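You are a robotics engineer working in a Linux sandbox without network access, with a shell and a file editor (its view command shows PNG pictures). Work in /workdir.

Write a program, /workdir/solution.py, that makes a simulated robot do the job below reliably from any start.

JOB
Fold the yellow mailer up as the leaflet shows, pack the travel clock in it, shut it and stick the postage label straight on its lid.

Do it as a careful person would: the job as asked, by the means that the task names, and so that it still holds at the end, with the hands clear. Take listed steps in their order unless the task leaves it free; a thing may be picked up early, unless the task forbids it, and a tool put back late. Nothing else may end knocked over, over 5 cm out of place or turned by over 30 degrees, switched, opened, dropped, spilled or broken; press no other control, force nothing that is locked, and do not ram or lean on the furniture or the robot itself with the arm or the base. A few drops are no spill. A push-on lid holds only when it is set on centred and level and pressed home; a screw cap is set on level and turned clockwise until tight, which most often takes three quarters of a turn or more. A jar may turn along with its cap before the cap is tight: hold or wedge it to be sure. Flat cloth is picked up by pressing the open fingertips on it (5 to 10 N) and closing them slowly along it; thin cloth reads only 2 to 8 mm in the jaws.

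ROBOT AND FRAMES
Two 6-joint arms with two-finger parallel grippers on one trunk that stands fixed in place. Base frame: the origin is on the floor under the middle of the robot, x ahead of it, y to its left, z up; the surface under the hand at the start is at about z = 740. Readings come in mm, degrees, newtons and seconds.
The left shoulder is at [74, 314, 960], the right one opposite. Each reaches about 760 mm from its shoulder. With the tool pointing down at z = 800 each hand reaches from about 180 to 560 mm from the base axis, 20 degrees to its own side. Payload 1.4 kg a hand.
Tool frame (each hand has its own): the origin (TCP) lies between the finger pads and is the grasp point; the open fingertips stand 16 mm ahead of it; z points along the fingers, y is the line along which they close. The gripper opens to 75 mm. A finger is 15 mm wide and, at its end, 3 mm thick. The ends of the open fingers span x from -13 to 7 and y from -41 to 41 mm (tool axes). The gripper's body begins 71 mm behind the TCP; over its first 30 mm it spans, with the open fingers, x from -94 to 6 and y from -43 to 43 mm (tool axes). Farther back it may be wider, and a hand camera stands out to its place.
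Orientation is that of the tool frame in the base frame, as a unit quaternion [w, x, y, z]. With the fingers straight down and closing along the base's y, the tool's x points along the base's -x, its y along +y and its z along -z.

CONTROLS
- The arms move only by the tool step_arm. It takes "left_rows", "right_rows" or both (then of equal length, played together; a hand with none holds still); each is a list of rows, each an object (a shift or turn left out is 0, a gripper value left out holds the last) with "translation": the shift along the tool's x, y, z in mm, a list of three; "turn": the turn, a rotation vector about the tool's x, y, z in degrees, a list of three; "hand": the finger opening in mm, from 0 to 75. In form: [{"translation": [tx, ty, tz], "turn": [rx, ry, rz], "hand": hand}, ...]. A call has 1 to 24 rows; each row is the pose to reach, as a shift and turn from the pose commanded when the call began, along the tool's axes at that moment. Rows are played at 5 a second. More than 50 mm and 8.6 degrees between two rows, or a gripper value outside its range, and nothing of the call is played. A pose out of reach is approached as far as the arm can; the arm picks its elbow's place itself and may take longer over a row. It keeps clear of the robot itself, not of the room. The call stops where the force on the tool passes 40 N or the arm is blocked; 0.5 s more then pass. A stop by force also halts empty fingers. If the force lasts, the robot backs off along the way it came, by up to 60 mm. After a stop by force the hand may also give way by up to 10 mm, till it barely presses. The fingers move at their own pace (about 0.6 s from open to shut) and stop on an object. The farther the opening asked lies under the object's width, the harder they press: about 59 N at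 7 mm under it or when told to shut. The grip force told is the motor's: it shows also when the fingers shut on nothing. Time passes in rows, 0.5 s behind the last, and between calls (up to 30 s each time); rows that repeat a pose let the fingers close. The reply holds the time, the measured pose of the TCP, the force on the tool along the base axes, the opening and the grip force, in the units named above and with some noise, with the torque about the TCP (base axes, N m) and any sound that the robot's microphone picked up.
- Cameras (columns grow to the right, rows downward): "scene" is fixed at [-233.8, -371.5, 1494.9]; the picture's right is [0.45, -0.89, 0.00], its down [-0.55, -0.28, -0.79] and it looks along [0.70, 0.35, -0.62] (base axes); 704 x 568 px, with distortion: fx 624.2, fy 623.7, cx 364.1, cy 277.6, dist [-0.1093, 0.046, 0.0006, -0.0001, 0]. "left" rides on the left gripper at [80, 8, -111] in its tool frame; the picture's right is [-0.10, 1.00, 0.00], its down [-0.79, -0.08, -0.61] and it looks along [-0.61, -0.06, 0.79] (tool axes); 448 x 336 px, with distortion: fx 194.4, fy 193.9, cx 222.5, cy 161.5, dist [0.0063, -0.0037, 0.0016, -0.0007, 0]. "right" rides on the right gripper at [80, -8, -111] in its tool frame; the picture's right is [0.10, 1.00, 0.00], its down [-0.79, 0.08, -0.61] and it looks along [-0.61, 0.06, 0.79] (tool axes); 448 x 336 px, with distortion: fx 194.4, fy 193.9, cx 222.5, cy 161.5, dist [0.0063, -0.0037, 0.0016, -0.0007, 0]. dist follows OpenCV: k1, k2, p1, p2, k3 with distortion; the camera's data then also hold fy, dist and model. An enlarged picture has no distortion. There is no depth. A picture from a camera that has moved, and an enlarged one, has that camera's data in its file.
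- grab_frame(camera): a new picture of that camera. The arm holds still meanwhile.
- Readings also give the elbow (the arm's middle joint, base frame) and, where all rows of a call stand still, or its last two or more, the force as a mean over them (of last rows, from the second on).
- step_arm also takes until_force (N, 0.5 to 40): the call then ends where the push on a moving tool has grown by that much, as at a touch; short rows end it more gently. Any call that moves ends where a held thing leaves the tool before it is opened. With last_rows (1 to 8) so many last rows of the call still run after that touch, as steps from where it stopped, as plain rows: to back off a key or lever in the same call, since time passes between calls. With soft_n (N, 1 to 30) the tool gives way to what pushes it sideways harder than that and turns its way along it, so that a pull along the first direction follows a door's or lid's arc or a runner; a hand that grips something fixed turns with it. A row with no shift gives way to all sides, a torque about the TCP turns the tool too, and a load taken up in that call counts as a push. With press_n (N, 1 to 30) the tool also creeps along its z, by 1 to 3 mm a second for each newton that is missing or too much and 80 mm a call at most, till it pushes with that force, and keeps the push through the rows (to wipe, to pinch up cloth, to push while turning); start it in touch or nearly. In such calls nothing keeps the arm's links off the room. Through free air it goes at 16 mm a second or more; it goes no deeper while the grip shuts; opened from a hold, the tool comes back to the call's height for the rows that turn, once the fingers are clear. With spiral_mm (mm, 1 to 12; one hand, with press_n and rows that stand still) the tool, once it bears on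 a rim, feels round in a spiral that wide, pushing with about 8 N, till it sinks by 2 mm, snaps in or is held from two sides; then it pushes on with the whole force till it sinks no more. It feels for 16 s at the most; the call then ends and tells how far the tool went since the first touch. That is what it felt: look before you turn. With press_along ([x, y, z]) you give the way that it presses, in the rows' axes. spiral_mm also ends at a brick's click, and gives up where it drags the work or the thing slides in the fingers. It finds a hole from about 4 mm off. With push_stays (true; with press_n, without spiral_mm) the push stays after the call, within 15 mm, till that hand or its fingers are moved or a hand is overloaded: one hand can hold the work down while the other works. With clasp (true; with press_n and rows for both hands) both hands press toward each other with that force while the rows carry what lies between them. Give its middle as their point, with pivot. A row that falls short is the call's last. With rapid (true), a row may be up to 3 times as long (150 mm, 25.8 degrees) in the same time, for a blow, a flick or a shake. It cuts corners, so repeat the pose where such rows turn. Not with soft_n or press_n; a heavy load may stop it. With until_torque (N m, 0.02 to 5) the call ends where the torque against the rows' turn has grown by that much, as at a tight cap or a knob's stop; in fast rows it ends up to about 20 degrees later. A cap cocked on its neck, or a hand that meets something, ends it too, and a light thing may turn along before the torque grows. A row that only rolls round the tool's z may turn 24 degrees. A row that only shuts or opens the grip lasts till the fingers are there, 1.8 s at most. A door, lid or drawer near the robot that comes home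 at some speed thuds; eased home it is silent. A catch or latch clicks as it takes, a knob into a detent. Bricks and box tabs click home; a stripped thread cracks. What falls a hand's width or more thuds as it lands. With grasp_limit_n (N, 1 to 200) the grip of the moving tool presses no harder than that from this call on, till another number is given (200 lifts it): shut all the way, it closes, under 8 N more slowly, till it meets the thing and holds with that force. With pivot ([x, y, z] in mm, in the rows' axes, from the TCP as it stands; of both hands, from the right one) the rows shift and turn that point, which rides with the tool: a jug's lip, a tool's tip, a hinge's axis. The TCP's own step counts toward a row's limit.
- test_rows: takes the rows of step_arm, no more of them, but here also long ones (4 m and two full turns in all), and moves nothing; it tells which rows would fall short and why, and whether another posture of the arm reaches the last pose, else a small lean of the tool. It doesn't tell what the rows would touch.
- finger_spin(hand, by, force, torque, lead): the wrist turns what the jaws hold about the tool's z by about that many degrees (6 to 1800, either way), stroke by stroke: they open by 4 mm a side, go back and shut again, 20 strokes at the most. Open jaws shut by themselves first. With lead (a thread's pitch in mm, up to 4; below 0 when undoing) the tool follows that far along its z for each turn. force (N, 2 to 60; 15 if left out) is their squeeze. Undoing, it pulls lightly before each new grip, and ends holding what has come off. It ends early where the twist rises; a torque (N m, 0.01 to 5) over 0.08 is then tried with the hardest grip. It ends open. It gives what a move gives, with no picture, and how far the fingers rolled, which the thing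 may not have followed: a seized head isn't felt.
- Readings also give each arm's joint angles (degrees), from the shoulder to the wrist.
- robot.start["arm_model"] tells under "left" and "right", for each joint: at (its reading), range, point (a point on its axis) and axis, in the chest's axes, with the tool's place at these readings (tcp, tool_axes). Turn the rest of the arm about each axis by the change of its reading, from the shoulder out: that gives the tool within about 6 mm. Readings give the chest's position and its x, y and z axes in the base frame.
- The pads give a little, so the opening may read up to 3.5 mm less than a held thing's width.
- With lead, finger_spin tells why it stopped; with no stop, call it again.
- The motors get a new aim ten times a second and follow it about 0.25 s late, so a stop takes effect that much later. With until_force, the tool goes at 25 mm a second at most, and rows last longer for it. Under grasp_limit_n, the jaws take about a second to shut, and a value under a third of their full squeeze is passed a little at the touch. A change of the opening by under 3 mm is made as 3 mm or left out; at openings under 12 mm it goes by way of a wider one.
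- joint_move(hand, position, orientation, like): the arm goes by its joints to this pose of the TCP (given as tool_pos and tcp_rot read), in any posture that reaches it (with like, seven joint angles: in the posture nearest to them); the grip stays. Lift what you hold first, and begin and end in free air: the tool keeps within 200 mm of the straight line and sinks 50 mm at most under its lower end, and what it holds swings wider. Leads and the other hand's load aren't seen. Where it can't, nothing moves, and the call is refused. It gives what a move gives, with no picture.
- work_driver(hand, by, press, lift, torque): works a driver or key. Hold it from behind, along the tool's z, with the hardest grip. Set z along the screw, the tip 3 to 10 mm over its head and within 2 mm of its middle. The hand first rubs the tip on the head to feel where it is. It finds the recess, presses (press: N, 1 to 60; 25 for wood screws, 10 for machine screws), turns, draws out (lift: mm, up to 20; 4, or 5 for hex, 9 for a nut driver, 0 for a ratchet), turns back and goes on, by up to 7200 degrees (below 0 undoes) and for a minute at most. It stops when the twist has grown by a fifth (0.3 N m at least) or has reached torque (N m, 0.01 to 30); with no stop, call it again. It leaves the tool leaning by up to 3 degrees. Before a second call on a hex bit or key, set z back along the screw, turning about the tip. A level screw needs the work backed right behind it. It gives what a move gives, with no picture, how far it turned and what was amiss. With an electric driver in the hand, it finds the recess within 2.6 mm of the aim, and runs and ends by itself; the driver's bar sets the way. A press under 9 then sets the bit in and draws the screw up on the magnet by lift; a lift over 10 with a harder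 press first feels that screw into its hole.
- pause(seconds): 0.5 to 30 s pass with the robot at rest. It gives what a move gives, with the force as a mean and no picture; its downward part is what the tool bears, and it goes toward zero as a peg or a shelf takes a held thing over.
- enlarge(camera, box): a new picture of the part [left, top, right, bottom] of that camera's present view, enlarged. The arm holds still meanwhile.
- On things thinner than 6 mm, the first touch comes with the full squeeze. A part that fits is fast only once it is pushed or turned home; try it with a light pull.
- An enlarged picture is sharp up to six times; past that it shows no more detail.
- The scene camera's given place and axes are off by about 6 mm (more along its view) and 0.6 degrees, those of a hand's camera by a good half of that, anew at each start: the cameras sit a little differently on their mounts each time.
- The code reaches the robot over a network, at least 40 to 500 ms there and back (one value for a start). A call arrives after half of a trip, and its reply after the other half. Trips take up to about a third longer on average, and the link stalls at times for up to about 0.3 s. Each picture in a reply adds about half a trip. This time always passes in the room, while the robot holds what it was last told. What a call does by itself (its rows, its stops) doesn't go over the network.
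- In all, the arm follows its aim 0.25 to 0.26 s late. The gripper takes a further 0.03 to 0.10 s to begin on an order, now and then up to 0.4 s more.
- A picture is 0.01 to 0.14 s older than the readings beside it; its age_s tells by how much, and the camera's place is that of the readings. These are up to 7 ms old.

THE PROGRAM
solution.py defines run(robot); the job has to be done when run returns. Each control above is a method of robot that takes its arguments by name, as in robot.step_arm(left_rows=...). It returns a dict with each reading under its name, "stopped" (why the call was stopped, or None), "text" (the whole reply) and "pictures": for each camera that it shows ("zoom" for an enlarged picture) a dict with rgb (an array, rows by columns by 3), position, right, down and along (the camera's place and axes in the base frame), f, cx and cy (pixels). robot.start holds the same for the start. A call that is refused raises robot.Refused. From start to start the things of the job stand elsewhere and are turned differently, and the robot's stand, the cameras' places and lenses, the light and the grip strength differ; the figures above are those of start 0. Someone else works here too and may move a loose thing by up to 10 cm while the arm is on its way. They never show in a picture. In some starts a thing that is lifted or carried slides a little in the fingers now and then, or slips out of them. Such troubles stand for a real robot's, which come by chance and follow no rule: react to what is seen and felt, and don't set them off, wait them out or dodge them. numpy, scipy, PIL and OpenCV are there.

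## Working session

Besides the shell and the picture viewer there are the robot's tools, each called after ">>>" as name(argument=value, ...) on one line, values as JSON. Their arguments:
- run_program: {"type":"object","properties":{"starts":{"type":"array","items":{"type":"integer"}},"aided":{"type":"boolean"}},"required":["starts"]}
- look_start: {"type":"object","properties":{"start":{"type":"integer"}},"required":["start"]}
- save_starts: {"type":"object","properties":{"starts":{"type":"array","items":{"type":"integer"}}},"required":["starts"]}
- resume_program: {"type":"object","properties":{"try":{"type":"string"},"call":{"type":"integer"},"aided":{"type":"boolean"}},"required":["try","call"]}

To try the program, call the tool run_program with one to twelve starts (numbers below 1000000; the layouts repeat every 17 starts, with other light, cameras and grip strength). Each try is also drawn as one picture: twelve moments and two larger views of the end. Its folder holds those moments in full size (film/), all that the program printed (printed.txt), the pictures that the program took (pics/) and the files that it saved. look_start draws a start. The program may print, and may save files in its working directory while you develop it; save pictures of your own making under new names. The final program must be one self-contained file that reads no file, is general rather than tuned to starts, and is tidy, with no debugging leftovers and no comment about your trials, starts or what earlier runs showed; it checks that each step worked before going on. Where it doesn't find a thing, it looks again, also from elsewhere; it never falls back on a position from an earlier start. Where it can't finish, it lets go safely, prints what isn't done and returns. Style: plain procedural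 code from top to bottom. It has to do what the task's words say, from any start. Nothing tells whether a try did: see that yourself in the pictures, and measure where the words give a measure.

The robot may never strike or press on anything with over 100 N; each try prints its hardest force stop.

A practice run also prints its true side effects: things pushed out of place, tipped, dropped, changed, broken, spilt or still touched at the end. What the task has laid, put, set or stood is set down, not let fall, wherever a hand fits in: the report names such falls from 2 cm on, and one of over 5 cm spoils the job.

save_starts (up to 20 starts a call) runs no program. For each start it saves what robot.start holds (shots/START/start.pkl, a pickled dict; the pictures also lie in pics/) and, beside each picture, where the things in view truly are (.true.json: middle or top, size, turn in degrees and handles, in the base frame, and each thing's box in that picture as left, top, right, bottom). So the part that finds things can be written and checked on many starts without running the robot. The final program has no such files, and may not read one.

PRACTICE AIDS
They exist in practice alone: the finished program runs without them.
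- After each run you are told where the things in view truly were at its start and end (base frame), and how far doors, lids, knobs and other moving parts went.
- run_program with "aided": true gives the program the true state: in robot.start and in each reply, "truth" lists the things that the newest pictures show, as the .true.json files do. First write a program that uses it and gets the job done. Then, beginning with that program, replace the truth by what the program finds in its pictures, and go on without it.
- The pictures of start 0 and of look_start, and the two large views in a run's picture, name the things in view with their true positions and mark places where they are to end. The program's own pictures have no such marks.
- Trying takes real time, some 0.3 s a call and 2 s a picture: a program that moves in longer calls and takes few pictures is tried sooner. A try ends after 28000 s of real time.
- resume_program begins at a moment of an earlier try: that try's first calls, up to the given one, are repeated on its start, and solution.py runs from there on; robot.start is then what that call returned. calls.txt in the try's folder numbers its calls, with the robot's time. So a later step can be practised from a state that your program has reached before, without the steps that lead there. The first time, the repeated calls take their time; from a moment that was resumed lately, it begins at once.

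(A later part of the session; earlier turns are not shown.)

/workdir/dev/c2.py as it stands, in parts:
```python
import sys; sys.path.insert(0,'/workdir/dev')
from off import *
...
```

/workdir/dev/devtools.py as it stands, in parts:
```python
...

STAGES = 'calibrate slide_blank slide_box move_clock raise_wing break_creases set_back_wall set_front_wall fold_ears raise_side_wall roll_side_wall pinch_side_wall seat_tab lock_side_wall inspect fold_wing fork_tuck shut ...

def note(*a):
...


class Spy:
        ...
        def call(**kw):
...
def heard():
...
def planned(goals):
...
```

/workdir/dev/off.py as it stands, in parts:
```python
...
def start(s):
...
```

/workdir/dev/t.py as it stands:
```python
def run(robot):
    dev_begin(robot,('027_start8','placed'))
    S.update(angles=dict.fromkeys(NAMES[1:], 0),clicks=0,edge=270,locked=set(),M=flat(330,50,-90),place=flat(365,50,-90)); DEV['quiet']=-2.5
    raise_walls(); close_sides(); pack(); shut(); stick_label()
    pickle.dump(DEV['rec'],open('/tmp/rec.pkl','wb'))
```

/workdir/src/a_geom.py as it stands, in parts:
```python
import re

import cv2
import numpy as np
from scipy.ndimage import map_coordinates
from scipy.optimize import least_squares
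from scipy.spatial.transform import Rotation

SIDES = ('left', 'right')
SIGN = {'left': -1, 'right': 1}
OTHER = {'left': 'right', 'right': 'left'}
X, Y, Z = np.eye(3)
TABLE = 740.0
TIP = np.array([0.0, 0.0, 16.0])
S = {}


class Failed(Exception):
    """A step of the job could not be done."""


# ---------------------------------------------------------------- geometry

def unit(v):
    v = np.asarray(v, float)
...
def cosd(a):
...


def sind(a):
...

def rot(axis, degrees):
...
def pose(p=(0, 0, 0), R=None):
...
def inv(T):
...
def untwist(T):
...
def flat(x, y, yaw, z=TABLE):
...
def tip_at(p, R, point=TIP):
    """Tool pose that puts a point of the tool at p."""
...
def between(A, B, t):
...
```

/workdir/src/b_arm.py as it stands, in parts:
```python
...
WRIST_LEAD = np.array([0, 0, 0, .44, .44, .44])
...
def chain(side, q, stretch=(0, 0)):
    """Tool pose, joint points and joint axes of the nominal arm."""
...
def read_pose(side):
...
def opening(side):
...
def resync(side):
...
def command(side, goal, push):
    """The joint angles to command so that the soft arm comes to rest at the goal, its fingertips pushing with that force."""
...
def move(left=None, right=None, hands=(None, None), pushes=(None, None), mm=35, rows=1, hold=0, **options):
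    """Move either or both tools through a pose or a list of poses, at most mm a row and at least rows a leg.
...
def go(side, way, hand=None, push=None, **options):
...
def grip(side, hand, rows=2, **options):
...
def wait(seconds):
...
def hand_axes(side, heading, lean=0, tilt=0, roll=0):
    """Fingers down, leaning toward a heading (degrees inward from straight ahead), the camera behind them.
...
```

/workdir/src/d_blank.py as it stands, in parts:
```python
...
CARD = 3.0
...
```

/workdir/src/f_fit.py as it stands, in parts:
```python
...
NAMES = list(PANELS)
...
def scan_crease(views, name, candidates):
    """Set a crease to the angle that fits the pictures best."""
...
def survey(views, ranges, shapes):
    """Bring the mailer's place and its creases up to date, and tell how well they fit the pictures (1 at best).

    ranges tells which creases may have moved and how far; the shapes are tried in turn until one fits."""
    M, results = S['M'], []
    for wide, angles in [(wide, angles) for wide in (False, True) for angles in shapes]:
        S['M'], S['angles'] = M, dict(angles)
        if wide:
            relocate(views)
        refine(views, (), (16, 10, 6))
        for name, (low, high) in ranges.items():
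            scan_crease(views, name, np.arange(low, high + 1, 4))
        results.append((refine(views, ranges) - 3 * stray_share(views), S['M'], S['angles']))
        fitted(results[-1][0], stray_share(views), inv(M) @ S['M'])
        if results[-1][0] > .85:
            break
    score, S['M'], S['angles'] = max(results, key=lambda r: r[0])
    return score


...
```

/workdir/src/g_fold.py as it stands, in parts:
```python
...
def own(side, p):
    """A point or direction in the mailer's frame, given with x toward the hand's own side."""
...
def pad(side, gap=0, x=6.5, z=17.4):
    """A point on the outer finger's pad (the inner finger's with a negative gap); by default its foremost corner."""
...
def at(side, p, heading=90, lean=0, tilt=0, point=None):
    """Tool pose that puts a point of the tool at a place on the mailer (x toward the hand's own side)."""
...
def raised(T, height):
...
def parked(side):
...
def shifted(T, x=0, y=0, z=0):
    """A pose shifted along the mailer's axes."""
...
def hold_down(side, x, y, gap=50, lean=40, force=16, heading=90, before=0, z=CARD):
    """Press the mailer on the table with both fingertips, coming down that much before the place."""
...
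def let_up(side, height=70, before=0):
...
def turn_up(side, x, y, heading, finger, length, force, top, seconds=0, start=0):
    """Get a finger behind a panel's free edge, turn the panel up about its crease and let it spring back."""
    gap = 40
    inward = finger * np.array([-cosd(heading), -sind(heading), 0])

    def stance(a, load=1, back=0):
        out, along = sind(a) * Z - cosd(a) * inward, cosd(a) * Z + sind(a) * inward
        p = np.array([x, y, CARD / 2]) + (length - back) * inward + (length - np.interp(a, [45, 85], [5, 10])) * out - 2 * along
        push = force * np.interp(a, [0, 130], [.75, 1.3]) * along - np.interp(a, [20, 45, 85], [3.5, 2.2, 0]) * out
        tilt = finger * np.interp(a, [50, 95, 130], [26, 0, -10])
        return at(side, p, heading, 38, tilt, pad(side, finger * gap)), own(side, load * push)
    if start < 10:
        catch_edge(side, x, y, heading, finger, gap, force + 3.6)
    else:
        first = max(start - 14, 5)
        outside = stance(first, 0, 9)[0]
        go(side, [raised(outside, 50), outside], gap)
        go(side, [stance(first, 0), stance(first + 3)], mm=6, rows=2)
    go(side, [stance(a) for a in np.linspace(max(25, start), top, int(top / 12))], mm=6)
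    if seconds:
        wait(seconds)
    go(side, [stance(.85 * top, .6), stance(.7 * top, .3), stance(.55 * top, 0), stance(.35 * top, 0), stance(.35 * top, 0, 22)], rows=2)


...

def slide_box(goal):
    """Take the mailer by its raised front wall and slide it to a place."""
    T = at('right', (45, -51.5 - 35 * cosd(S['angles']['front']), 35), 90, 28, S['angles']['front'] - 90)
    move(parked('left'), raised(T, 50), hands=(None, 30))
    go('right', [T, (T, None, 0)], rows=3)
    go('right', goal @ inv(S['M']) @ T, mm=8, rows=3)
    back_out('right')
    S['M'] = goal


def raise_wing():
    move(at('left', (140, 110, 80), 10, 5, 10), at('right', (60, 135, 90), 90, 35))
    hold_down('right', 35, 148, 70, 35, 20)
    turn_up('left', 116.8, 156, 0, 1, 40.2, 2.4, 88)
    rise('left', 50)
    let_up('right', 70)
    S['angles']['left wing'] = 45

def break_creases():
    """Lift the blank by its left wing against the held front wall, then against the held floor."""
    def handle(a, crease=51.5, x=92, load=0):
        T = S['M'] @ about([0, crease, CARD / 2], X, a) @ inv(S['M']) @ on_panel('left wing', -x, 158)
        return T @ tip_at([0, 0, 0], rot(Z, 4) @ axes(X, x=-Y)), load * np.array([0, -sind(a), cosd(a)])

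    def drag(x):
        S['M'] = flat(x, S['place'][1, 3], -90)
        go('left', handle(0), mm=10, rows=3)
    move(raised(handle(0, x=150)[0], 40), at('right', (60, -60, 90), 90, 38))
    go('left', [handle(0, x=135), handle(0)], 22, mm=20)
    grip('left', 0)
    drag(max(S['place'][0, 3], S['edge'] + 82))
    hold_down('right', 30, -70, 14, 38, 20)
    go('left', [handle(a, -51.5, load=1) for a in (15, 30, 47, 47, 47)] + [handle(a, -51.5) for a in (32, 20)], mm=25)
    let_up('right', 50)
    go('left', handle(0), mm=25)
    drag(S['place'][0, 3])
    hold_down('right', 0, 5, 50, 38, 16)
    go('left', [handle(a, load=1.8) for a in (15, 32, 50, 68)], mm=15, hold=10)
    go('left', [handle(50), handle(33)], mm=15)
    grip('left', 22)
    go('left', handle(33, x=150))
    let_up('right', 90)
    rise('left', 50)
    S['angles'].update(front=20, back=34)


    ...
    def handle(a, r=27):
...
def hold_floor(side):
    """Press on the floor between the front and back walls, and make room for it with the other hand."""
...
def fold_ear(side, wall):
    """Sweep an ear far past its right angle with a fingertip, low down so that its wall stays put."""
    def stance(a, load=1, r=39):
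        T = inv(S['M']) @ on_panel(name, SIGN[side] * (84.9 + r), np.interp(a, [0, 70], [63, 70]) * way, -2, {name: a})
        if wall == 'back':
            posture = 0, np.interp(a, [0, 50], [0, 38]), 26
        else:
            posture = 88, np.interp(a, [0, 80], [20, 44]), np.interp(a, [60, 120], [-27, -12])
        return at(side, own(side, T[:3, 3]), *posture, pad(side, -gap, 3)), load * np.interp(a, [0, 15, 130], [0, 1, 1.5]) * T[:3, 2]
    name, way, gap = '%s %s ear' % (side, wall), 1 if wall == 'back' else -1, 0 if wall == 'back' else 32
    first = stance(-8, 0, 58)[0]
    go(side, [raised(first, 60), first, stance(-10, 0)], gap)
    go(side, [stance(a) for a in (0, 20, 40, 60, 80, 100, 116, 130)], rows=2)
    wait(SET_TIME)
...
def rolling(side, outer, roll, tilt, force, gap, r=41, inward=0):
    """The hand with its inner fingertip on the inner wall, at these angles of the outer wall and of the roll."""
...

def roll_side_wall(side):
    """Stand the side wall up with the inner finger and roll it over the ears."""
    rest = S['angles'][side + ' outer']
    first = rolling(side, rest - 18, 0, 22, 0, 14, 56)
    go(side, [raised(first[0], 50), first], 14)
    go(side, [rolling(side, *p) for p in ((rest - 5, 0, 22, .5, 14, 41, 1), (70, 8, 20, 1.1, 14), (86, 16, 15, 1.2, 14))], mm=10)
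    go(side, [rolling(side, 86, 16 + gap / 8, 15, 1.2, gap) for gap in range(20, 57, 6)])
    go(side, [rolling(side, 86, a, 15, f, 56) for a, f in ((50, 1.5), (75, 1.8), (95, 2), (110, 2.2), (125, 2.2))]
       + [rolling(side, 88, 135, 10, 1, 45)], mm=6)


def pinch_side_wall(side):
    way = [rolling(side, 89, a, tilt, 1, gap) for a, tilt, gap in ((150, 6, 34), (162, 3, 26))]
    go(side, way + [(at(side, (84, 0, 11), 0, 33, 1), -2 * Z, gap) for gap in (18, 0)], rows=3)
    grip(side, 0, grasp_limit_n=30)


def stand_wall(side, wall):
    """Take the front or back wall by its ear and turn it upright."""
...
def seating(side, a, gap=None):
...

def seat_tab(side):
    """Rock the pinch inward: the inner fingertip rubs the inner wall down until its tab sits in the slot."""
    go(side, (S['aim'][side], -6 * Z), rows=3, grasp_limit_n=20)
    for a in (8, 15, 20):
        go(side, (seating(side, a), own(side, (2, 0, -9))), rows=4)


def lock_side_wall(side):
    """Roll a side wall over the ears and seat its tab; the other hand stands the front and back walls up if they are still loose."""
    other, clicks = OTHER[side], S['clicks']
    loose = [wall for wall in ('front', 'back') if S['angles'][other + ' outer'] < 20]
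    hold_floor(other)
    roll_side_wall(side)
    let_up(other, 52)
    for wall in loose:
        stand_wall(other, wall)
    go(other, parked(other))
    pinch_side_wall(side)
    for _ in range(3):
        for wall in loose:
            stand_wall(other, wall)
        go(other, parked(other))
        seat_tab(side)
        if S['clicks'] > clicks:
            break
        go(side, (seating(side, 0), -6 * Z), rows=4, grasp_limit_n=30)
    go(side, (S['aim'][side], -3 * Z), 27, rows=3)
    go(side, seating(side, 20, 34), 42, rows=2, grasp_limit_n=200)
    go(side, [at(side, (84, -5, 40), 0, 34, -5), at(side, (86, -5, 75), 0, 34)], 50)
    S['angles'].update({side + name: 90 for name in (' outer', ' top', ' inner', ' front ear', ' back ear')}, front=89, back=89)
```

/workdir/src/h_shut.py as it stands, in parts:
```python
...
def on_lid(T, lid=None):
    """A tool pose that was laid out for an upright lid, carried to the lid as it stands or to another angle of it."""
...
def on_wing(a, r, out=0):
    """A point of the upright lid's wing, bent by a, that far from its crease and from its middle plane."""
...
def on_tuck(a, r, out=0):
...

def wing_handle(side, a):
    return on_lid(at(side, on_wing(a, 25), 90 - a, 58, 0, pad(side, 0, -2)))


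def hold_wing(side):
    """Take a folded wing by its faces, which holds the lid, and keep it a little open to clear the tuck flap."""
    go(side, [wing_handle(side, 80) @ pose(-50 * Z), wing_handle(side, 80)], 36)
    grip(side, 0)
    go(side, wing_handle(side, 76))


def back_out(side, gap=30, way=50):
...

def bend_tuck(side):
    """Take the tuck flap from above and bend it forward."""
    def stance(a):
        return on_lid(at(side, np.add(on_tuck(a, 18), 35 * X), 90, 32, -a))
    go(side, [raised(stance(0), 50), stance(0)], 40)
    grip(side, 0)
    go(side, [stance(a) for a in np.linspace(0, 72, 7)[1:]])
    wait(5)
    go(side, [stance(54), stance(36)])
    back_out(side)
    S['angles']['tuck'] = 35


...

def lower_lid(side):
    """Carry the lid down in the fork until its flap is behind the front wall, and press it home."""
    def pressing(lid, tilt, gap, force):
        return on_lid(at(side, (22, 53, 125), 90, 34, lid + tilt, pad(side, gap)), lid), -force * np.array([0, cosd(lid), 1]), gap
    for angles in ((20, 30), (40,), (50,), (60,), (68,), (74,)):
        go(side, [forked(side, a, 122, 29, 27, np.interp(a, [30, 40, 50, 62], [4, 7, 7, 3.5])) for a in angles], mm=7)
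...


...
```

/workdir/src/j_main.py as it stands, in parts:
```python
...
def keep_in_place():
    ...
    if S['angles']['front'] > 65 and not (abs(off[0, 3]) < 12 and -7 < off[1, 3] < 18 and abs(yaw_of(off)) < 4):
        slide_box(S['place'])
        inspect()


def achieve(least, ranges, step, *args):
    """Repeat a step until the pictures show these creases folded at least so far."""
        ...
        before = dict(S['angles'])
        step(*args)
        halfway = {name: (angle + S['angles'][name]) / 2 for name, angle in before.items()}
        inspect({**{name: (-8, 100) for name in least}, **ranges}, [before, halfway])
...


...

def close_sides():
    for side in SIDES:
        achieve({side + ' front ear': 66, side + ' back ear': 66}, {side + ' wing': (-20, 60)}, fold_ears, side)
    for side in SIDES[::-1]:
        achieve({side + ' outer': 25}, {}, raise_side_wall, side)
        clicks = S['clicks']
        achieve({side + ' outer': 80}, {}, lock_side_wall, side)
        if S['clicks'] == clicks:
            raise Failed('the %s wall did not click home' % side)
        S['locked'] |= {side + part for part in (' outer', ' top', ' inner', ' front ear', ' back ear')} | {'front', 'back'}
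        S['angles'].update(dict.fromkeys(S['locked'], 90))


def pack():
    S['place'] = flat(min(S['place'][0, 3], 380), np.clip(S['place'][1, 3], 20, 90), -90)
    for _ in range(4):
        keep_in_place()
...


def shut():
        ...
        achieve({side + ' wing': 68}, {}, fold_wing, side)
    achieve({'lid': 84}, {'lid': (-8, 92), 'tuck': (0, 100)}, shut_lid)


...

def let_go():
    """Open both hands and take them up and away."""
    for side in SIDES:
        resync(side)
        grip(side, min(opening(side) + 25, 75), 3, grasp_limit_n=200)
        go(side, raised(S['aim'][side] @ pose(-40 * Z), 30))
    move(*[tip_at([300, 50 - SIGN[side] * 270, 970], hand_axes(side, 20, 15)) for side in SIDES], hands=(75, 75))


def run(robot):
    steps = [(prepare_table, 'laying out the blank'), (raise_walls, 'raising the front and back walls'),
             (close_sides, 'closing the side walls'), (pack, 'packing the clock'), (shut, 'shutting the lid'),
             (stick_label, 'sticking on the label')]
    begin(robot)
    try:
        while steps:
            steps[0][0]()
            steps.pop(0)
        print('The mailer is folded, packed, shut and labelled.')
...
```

```bash
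cd /workdir && cp -r src src_bak3 && python3 - <<'E'
def sub(p, a, b):
    s=open(p).read(); assert s.count(a)==1,(p,a,s.count(a)); open(p,'w').write(s.replace(a,b))
def func(p, name, new):
    import re
    s=open(p).read(); m=re.search(r'^def %s\(.*?(?=^\S|\Z)'%name, s[:], re.S|re.M)
    i=s.index('def %s('%name); m=re.search(r'\n\n\n(?=\S)',s[i:]); j=i+m.start() if m else len(s.rstrip('\n'))
    open(p,'w').write(s[:i]+new.strip('\n')+s[j:])
open('/workdir/dev/ed.py','w').write('''import re
def sub(p, a, b):
    p='/workdir/src/'+p+'.py' if '/' not in p else p
    s=open(p).read(); assert s.count(a)==1,(p,a,s.count(a)); open(p,'w').write(s.replace(a,b))
def func(name, new):
    import glob
    ps=[p for p in glob.glob('/workdir/src/*.py') if '\\ndef %s('%name in open(p).read()]; assert len(ps)==1,(name,ps)
    p=ps[0]; s=open(p).read()
    i=s.index('\\ndef %s('%name)+1; m=re.search(r'\\n\\n\\n+(?=\\S)',s[i:]); j=i+m.start() if m else len(s.rstrip('\\n'))
    open(p,'w').write(s[:i]+new.strip('\\n')+s[j:] if new else s[:i]+s[j:].lstrip('\\n'))
''')
E
python3 - <<'E'
import sys; sys.path.insert(0,'/workdir/dev')
from ed import *
sub('a_geom','''    """A step of the job could not be done."""
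''','''    """A step of the job could not be done."""


class Halted(Failed):
    """An arm met something or could not go where it was sent."""
''')
func('play','''
def cut_rows(targets):
    """Cut the way through the commanded poses into rows, each with the number of targets that it has reached."""
    rows, last = [], dict(S['cmd'])
    for i, target in enumerate(targets[:25]):
        moves = [untwist(inv(last[side]) @ T) for side, (T, _) in target.items()]
        parts = 1 + int(max(max(np.linalg.norm(d[:3]) / 47, np.linalg.norm(d[3:]) / 8.3) for d in moves))
        for k in range(1, parts + 1):
            rows.append((i + k // parts, {side: (between(last[side], T, k / parts), hand) for side, (T, hand) in target.items()}))
        last.update({side: T for side, (T, _) in target.items()})
    return rows[:24 if len(rows) <= 24 else 20]


def send(rows, options):
    """Play rows of commanded poses in one call. Gives the number of targets reached."""
    arguments = {}
    for _, row in rows:
        for side, (T, hand) in row.items():
            d = untwist(inv(S['cmd'][side]) @ T)
            arguments.setdefault(side + '_rows', []).append({'translation': d[:3].tolist(), 'turn': d[3:].tolist()})
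            if hand is not None:
                arguments[side + '_rows'][-1]['hand'] = S['hand'][side] = float(np.clip(hand, 0, 75))
    S['reply'] = S['robot'].step_arm(**arguments, **options)
    S['clicks'] += 'click' in S['reply']['text']
    S['cmd'].update({side: T for side, (T, _) in rows[-1][1].items()})
    heard()
    parted = re.search(r'row (\\d+) \\(\\w+ hand\\): the held thing left', S['reply']['stopped'] or '')
    short = re.search(r'row (\\d+): [^;]*; short by ([\\d.]+) mm and ([\\d.]+) deg', S['reply']['text'])
    if parted:
        S['cmd'].update({side: read_pose(side) for side in rows[0][1]})
        return max(0, rows[int(parted[1]) - 1][0] - 1)
    if not (S['reply']['stopped'] or 'out of reach' in S['reply']['text']):
        return rows[-1][0]
    note('STOPPED', S['reply']['stopped'], short and short[0])
    if S['reply']['stopped'] or not short or float(short[2]) + float(short[3]) > 5:
        raise Halted('an arm was held up')
    reached, row = rows[int(short[1]) - 1]
    S['cmd'].update({side: T for side, (T, _) in row.items()})
    return reached


def play(paths, **options):
    """Play paths (side: list of (true pose, opening, push)) together."""
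    goals = [{side: path[min(i, len(path) - 1)] for side, path in paths.items()} for i in range(max(map(len, paths.values())))]
    angles = []
    for goal in goals:
        angles.append({side: command(side, T, push) for side, (T, _, push) in goal.items()})
        planned(goal)
    targets = [{side: (chain(side, q[side] + WRIST_LEAD * (later[side] - q[side]))[0], goal[side][1]) for side in paths}
               for goal, q, later in zip(goals, angles, angles[1:] + angles[-1:])]
    for side in paths:
        S['aim'][side], _, S['push'][side] = paths[side][-1]
    while targets:
        targets = targets[send(cut_rows(targets), options):]
''')

sub('g_fold','''        p = np.array([x, y, CARD / 2]) + (length - back) * inward + (length - np.interp(a, [45, 85], [5, 10])) * out - 2 * along
''','''        overlap = np.interp(a, [45, 85], [5, 10]) * out if start < 10 else 12 * (sind(max(a, 60)) * Z - cosd(max(a, 60)) * inward)
        p = np.array([x, y, CARD / 2]) + (length - back) * inward + length * out - overlap - 2 * along
''')
sub('g_fold','''        first = max(start - 14, 5)
        outside = stance(first, 0, 9)[0]
        go(side, [raised(outside, 50), outside], gap)
        go(side, [stance(first, 0), stance(first + 3)], mm=6, rows=2)
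''','''        outside = stance(start, 0, 20)[0]
        go(side, [raised(outside, 28), outside], gap)
        go(side, [stance(start, 0), stance(start + 3, .8)], mm=6, rows=2)
''')
sub('g_fold','''(15, 30, 47, 47, 47)] + [handle(a, -51.5) for a in (32, 20)], mm=25)''','''(15, 30, 45, 57, 68, 68, 68, 68)] + [handle(a, -51.5) for a in (54, 40, 26)], mm=25)''')
sub('g_fold',"S['angles'].update(front=20, back=34)","S['angles'].update(front=27, back=32)")
sub('g_fold','''    def stance(a, load=1, r=39):''','''    def stance(a, load=1, r=39, wider=0):''')
sub('g_fold','''        return at(side, own(side, T[:3, 3]), *posture, pad(side, -gap, 3)), load * np.interp(a, [0, 15, 130], [0, 1, 1.5]) * T[:3, 2]
    name, way, gap = '%s %s ear' % (side, wall), 1 if wall == 'back' else -1, 0 if wall == 'back' else 32
    first = stance(-8, 0, 58)[0]
    go(side, [raised(first, 60), first, stance(-10, 0)], gap)
''','''        gap = 0 if wall == 'back' else 32 + wider
        return at(side, own(side, T[:3, 3]), *posture, pad(side, -gap, 3)), load * np.interp(a, [0, 15, 130], [0, 1, 1.5]) * T[:3, 2], gap
    name, way = '%s %s ear' % (side, wall), 1 if wall == 'back' else -1
    first = stance(-14, 0, 66, 20)
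    go(side, [(raised(first[0], 60), *first[1:]), first, stance(-21, 0, 42, 20)])
''')
func('roll_side_wall','''
def roll_side_wall(side):
    """Stand the side wall up with the inner finger and roll it over the ears."""
    rest, roll = S['angles'][side + ' outer'], S['angles'][side + ' top'] + S['angles'][side + ' inner']
    if roll < 45:
        first = rolling(side, max(rest - 18, 10), 0, 22, 0, 14, 56)
        go(side, [raised(first[0], 50), first], 14)
        go(side, [rolling(side, *p) for p in ((rest - 5, 0, 22, .5, 14, 41, 1), (70, 8, 20, 1.1, 14), (86, 16, 15, 1.2, 14))], mm=10)
        go(side, [rolling(side, 86, 16 + gap / 8, 15, 1.2, gap) for gap in range(20, 57, 6)])
        way = [(86, 50, 15, 1.5, 56), (86, 75, 15, 1.8, 56), (86, 95, 15, 2, 56)]
    else:
        first = rolling(side, rest - 6, roll - 6, 24, 0, 64)
        go(side, [raised(first[0], 40), first], 64)
        way = [(rest + 6, roll, 24, 1, 52), (78, roll, 18, 1.8, 52)]
    go(side, [rolling(side, *p) for p in way + [(86, 110, 15, 2.2, 56), (86, 125, 15, 2.2, 56), (88, 135, 10, 1, 45)]], mm=6)
''')
func('seat_tab','''
def seat_tab(side):
    """Rock the pinch inward: the inner fingertip rubs the inner wall down until its tab sits in the slot."""
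    go(side, (S['aim'][side], -10 * Z), rows=3, grasp_limit_n=36)
    for angles in ((4, 8), (12, 16), (20, 24)):
        go(side, [(seating(side, a), own(side, (2, 0, -18))) for a in angles], rows=3)


def leave_side_wall(side):
    go(side, (S['aim'][side], -3 * Z), rows=3)
    grip(side, 30, 3)
    go(side, seating(side, 20, 34), 42, rows=2, grasp_limit_n=200)
    go(side, [at(side, (82, -5, 40), 0, 34, -5), at(side, (86, -5, 80), 0, 34)], 60)
''')
func('lock_side_wall','''
def lock_side_wall(side):
    """Roll a side wall over the ears and seat its tab; the other hand stands the front and back walls up if they are still loose."""
    other, clicks = OTHER[side], S['clicks']
    loose = [wall for wall in ('front', 'back') if wall not in S['locked']]
    hold_floor(other)
    roll_side_wall(side)
    S['angles'].update({side + ' outer': 52, side + ' top': 33, side + ' inner': 70, side + ' front ear': 82, side + ' back ear': 82})
    let_up(other, 52)
    for wall in loose:
        stand_wall(other, wall)
    go(other, parked(other))
    pinch_side_wall(side)
    for again in range(3):
        if again:
            go(side, (seating(side, 0), -6 * Z), rows=4, grasp_limit_n=30)
        for wall in loose:
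            stand_wall(other, wall)
        go(other, parked(other))
        seat_tab(side)
        if S['clicks'] > clicks:
            S['locked'] |= {side + part for part in (' outer', ' top', ' inner', ' front ear', ' back ear')} | {'front', 'back'}
            S['angles'].update(dict.fromkeys(S['locked'], 90))
            break
    leave_side_wall(side)
''')
func('slide_box','''
def slide_box(goal):
    """Slide the mailer to a place: between both hands once its side walls stand, else by its raised front wall."""
    if {'left outer', 'right outer'} <= S['locked']:
        for M, stops, mm in ((S['M'], ((135, 70, 0), (110, 28, 0)), 35), (S['M'], ((91, 28, 0), (90, 28, 3)), 6),
                             (goal, ((90, 28, 3),), 8), (goal, ((90, 28, 0), (110, 28, 0), (135, 70, 0)), 15)):
            S['M'] = M
            move(*[[(at(side, (x, 0, z), 90, 44, 0, pad(side, 0, -3)), own(side, -force * X), 60) for x, z, force in stops]
                   for side in SIDES], mm=mm, rows=3)
        return
    T = at('right', (45, -51.5 - 35 * cosd(S['angles']['front']), 35), 90, 28, S['angles']['front'] - 90)
    move(parked('left'), raised(T, 50), hands=(None, 30))
    go('right', [T, (T, None, 0)], rows=3)
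    go('right', goal @ inv(S['M']) @ T, mm=8, rows=3)
    S['M'] = goal
    back_out('right')
''')

func('wing_handle','')
func('hold_wing','')
func('bend_tuck','''
def bend_tuck():
    """While the left hand holds the lid by its wing, turn the tuck flap forward in the grip and push it on with the upper finger."""
    def wing(a):
        return on_lid(at('left', on_wing(a, 25), 90 - a, 58, 0, pad('left', 0, -2)))

    def stance(a, gap=0, force=0, r=25):
        T = on_lid(at('right', np.add(on_tuck(a, r, gap / 12), 30 * X), 90, 32, -min(a, 72), pad('right', gap)))
        return T, force * np.array([0, np.interp(a, [70, 110], [-.2, .2]), -1]), gap
    now = S['angles']['tuck']
    move(parked('left'), parked('right'))
    move([wing(82) @ pose(-50 * Z), wing(82)], at('right', (80, 20, 230), 90, 40), hands=(36, 40))
    grip('left', 0)
    go('right', [stance(now)[0] @ pose(-50 * Z), stance(now)[0]])
    grip('right', 0)
    go('right', [stance(a) for a in np.linspace(now, 72, 7)[1:]], hold=5)
    go('right', [stance(*p) for p in ((78, 8, 3, 26), (85, 16, 5, 28), (98, 26, 5.5, 29), (112, 30, 5.5, 29))], rows=3)
    wait(8)
    go('right', [stance(*p) for p in ((95, 30, 3, 29), (72, 34, 0, 29), (45, 40, 0, 31))], rows=3)
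    go('right', [shifted(S['aim']['right'], 70, 0, 10), parked('right')])
    go('left', wing(92), rows=3)
    back_out('left')
    S['angles']['tuck'] = 62
''')
func('forked','''
def forked(lid, tuck, r, gap, inward=0, closing=0):
    """The open fingers over the lid's edge, the near one on the tuck flap, pushing toward the lid's crease and round it."""
    T = at('right', np.add(on_tuck(tuck, r, 2), 14 * X), 90, 34, lid + np.interp(lid, [5, 75], [8, -48]), pad('right', -gap))
    return on_lid(T, lid), rot(X, lid) @ [0, -closing, -inward], gap
''')
func('fork_tuck','''
def fork_tuck():
    """Slip the open fingers over the lid's edge, which folds the tuck flap under."""
    lid, tuck = S['angles']['lid'], min(S['angles']['tuck'], 78)
    first = forked(lid, tuck - 14, 32, 48)
    go('right', [shifted(first[0], 70, 0, 35), raised(first[0], 25), first], 48)
    for stop in ((tuck + 3, 32, 46, 3, .5), (86, 31, 44, 5), (103, 30, 38, 5.5), (121, 29, 27, 5.5)):
        go('right', forked(lid, *stop), rows=3)


def back_box():
    """Set the left fingers on the table behind the mailer, so that it cannot slide away."""
    def stance(x, y, z):
        return at('left', (x, y, z), 90, 36, 12)
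    go('left', [stance(120, 85, 90), stance(30, 80, 30), stance(-20, 72, 10), stance(-20, 57, 7)], 0)
    go('left', [stance(-20, 57, -1), (stance(-20, 57, 0), -14 * Z)], rows=3)
''')
func('lower_lid','''
def lower_lid():
    """Carry the lid down in the fork until its flap is behind the front wall."""
    def carry(*angles):
        go('right', [forked(a, 120, 29, 27 + a / 30, 4.5, 2.5) for a in angles], mm=7)

    def pressing(lid, tilt, gap, force):
        return on_lid(at('right', (14, 53, 122), 90, 34, lid + tilt, pad('right', gap)), lid), -force * np.array([0, cosd(lid), 1]), gap
    lid = S['angles']['lid']
    move(parked('left'), [parked('right'), at('right', (120, -10, 205), 90, 36)])
    if lid > 20:
        back_box()
    fork_tuck()
    if lid <= 20:
        carry(14, 26)
        back_box()
    for a in (36, 46, 56, 64, 72):
        if a > lid:
            carry(a)
    go('right', [pressing(*p) for p in ((77, -44, 31, 3.5), (80, -35, 36, 3.5))], rows=4)
    wait(4)
    go('right', [pressing(80, -30, 42, 0), raised(pressing(80, -20, 50, 0)[0], 70)], rows=3)
    go('right', parked('right'))
    let_up('left', 30, -15)
    go('left', [shifted(S['aim']['left'], -130, 0, 50), parked('left')])
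    S['angles'].update({'lid': 78, 'tuck': 98, 'left wing': 88, 'right wing': 88})
''')
func('shut_lid','''
def press_lid():
    move(parked('left'), at('right', (0, -30, 100), 20, 22), hands=(None, 50))
    hold_down('right', 0, -32, 50, 22, 12, 0, z=51)
    wait(5)
    let_up('right', 50)
    S['angles'].update(lid=90, tuck=90)
''')
sub('j_main','''def achieve(least''','''def attempt(step, *args):
    """Do a step; where an arm is held up, let go and give None."""
    try:
        return step(*args)
    except Halted:
        let_go()


def achieve(least''')
sub('j_main',"        step(*args)\n        halfway","        attempt(step, *args)\n        halfway")
sub('j_main',"        slide_box(S['place'])\n","        attempt(slide_box, S['place'])\n")
func('close_sides','''
def close_sides():
    S['place'][0, 3] = np.interp(S['place'][1, 3], [110, 190], [388, 380])
    for side in SIDES:
        ranges = {'front': (58, 86), 'back': (62, 86), side + ' wing': (-20, 60)}
        achieve({side + ' front ear': 60, side + ' back ear': 60}, ranges, fold_ears, side)
    for side in SIDES:
        for _ in range(3):
            if S['angles'][side + ' outer'] < 25:
                achieve({side + ' outer': 25}, {}, raise_side_wall, side)
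            achieve({}, {side + ' outer': (0, 92), side + ' inner': (0, 120)}, lock_side_wall, side)
            if side + ' outer' in S['locked']:
                break
        else:
            raise Failed('the %s wall did not click home' % side)
''')
sub('j_main',"flat(min(S['place'][0, 3], 380), np.clip","flat(380, np.clip")
sub('j_main',"    achieve({'lid': 84}, {'lid': (-8, 92), 'tuck': (0, 100)}, shut_lid)","""    achieve({'tuck': 50}, {'lid': (-8, 24)}, bend_tuck)
    achieve({'lid': 66}, {'tuck': (30, 102)}, lower_lid)
    achieve({'lid': 85}, {}, press_lid)""")
func('let_go','''
def let_go():
    """Open both hands and take them up and away."""
    for side in SIDES:
        resync(side)
    for way in ('open', 'back', 'up', 'away'):
        for side in SIDES:
            T, gap = S['aim'][side], min(opening(side) + 25, 75)
            stop = {'open': (T, None, gap), 'back': raised(T @ pose(-25 * Z), 15), 'up': raised(T, max(0, 930 - T[2, 3])),
                    'away': (tip_at([300, 50 - SIGN[side] * 270, 970], hand_axes(side, 20, 15)), None, 75)}[way]
            try:
                go(side, stop, rows=3, grasp_limit_n=200)
            except Halted:
                resync(side)
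    for side in SIDES:
        S['reply'] = S['robot'].joint_move(hand=side, position=S['cmd'][side][:3, 3].tolist(), like=S['reply'][side + '_joint angles'],
                                           orientation=np.roll(Rotation.from_matrix(S['cmd'][side][:3, :3]).as_quat(), 1).tolist())
''')
sub('f_fit',"""        for name, (low, high) in ranges.items():
            scan_crease(views, name, np.arange(low, high + 1, 4))
""","""        for name in NAMES:
            if name in ranges and name not in S['locked']:
                scan_crease(views, name, np.arange(ranges[name][0], ranges[name][1] + 1, 4))
""")
sub('/workdir/dev/devtools.py',"fork_tuck shut_lid","bend_tuck fork_tuck lower_lid press_lid")
E
sed -i "s/^refine=survey/let_go=lambda:None\nrefine=survey/" dry; sed -i "s/^run(types/_main=run\nrun(types/" dry; ./dry t | grep -v "=-[34]$"
```

```text
close_sides:86 attempt:27 fold_ears:262 twist_wing:194 !l:lw=-4 !lshort=-2
close_sides:91 attempt:27 lock_side_wall:353 pinch_side_wall:305 !l:li=-6
close_sides:91 attempt:27 lock_side_wall:353 pinch_side_wall:306 !l:li=-6
close_sides:91 attempt:27 lock_side_wall:360 seat_tab:31 seat_tab:330 !l:li=-6
close_sides:91 attempt:27 lock_side_wall:360 seat_tab:31 seat_tab:332 !l:li=-7
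close_sides:91 attempt:27 lock_side_wall:360 seat_tab:31 seat_tab:332 !l:li=-7
close_sides:91 attempt:27 lock_side_wall:360 seat_tab:31 seat_tab:332 !l:li=-6
close_sides:91 attempt:27 lock_side_wall:353 pinch_side_wall:305 !r:ri=-7
close_sides:91 attempt:27 lock_side_wall:353 pinch_side_wall:306 !r:ri=-6
close_sides:91 attempt:27 lock_side_wall:360 seat_tab:31 seat_tab:330 !r:ri=-6
close_sides:91 attempt:27 lock_side_wall:360 seat_tab:31 seat_tab:332 !r:ri=-7
close_sides:91 attempt:27 lock_side_wall:360 seat_tab:31 seat_tab:332 !r:ri=-6
close_sides:91 attempt:27 lock_side_wall:360 seat_tab:31 seat_tab:332 !r:ri=-7
shut:112 attempt:27 lower_lid:109 carry:99 !r:T=-6
shut:112 attempt:27 lower_lid:110 back_box:92 !l:L=-10
shut:112 attempt:27 lower_lid:110 back_box:93 !l:L=-10
shut:113 attempt:27 press_lid:125 hold_down:42 !hands=6
shut:113 attempt:27 press_lid:125 hold_down:43 !hands=3
shut:113 attempt:27 press_lid:127 let_up:48 !hands=3
stick_label:120 lay_label:214 !hands=12
seconds 609.8
```

```bash
cd /workdir && ls && wc -l src/*.py dev/*.py && cat mk dry nt
```

```text
dev
dry
mk
nt
pics
runs
shots
show
solution.py
src
src_bak1
src_bak2
src_bak3
start0
   109 src/a_geom.py
   256 src/b_arm.py
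    63 src/c_vis.py
   134 src/d_blank.py
   123 src/e_cal.py
   206 src/f_fit.py
   365 src/g_fold.py
   128 src/h_shut.py
   222 src/i_things.py
   157 src/j_main.py
    98 dev/base.py
    20 dev/c2.py
     9 dev/c3.py
    29 dev/c4.py
   261 dev/devtools.py
    33 dev/e1.py
    10 dev/ed.py
     1 dev/f.py
    22 dev/kin.py
    29 dev/lay.py
    16 dev/m.py
    30 dev/m2.py
    27 dev/m3.py
    18 dev/m4.py
    36 dev/off.py
    27 dev/r.py
    19 dev/rect.py
     5 dev/t.py
    15 dev/util.py
    42 dev/vis0.py
    12 dev/x.py
    36 dev/y.py
  2558 total
#!/bin/bash
cd /workdir; cat src/[a-y]_*.py dev/devtools.py dev/${1:-x}.py > solution.py; python3 -c "import solution"; date
#!/usr/bin/env python3
"""./dry [x]: play dev/x.py's motions without a robot and print reach and clearance warnings."""
import sys,os,glob,traceback
os.chdir('/tmp')
for f in sorted(glob.glob('/workdir/src/[a-y]_*.py'))+['/workdir/dev/devtools.py','/workdir/dev/%s.py'%(sys.argv[1:] or ['x'])[0]]: exec(compile(open(f).read(),f,'exec'))
note=print; DRY=1
def play(paths,**o):
    n=max(map(len,paths.values())); DEV['rows']=DEV.get('rows',0)+n+4
    for i in range(n):
        g={s:p[min(i,len(p)-1)] for s,p in paths.items()}
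        for s in g:
            command(s,g[s][0],g[s][2])
            if g[s][1] is not None: S['hand'][s]=g[s][1]
        planned(g)
        DEV.setdefault('rec',[]).append(([n for f in traceback.extract_stack() if f.name not in ('play','move','go','<module>','g','grip') for n in (f.name,f.lineno)],{s:(inv(S['M'])@g[s][0],S['hand'][s],S['M'][:3,:3].T@g[s][2]) for s in g}))
    for s in paths: S['aim'][s],_,S['push'][s]=paths[s][-1]
    w=warnings()
    if DEV.get('quiet'): w=' '.join(x for x in w.split() if ':' not in x or float(x.split('=')[1])<DEV['quiet'])
    if w: print(' '.join('%s:%d'%(f.name,f.lineno) for f in traceback.extract_stack() if f.name not in ('play','move','go','<module>','g','grip','run','achieve')),w)
    return True
felt=lambda s:np.zeros(3)
tool=lambda s:S['aim'][s]
opening=lambda s:S['hand'][s]
for n in ('look','prepare','zoom','shot','checkpoint','wait','learn_lag','scan_crease','survey'): globals()[n]=lambda *a,**k:None
let_go=lambda:None
refine=survey=clock_packed=holds_clock=lambda *a,**k:1
spot_clock=lambda v:DEV.get('clock',flat(450,380,12))
spot_label=lambda v:DEV.get('label',flat(484,-257,-108,815))
fit_label=lambda v,L,*a:L
_seat=seat_tab
def seat_tab(s): _seat(s); S['clicks']+=1
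import types
_main=run
run(types.SimpleNamespace(start={},Refused=ValueError))
print('seconds',DEV.get('rows',0)/5)
#!/bin/bash
cd /workdir; d=$(ls -d runs/* | tail -1); [ -n "$1" ] && d=$(ls -d runs/$(printf %03d $1)_start${2:-*} | head -1); echo $d; date; cat $d/notes.txt | cut -c1-200; tail -5 $d/printed.txt
```

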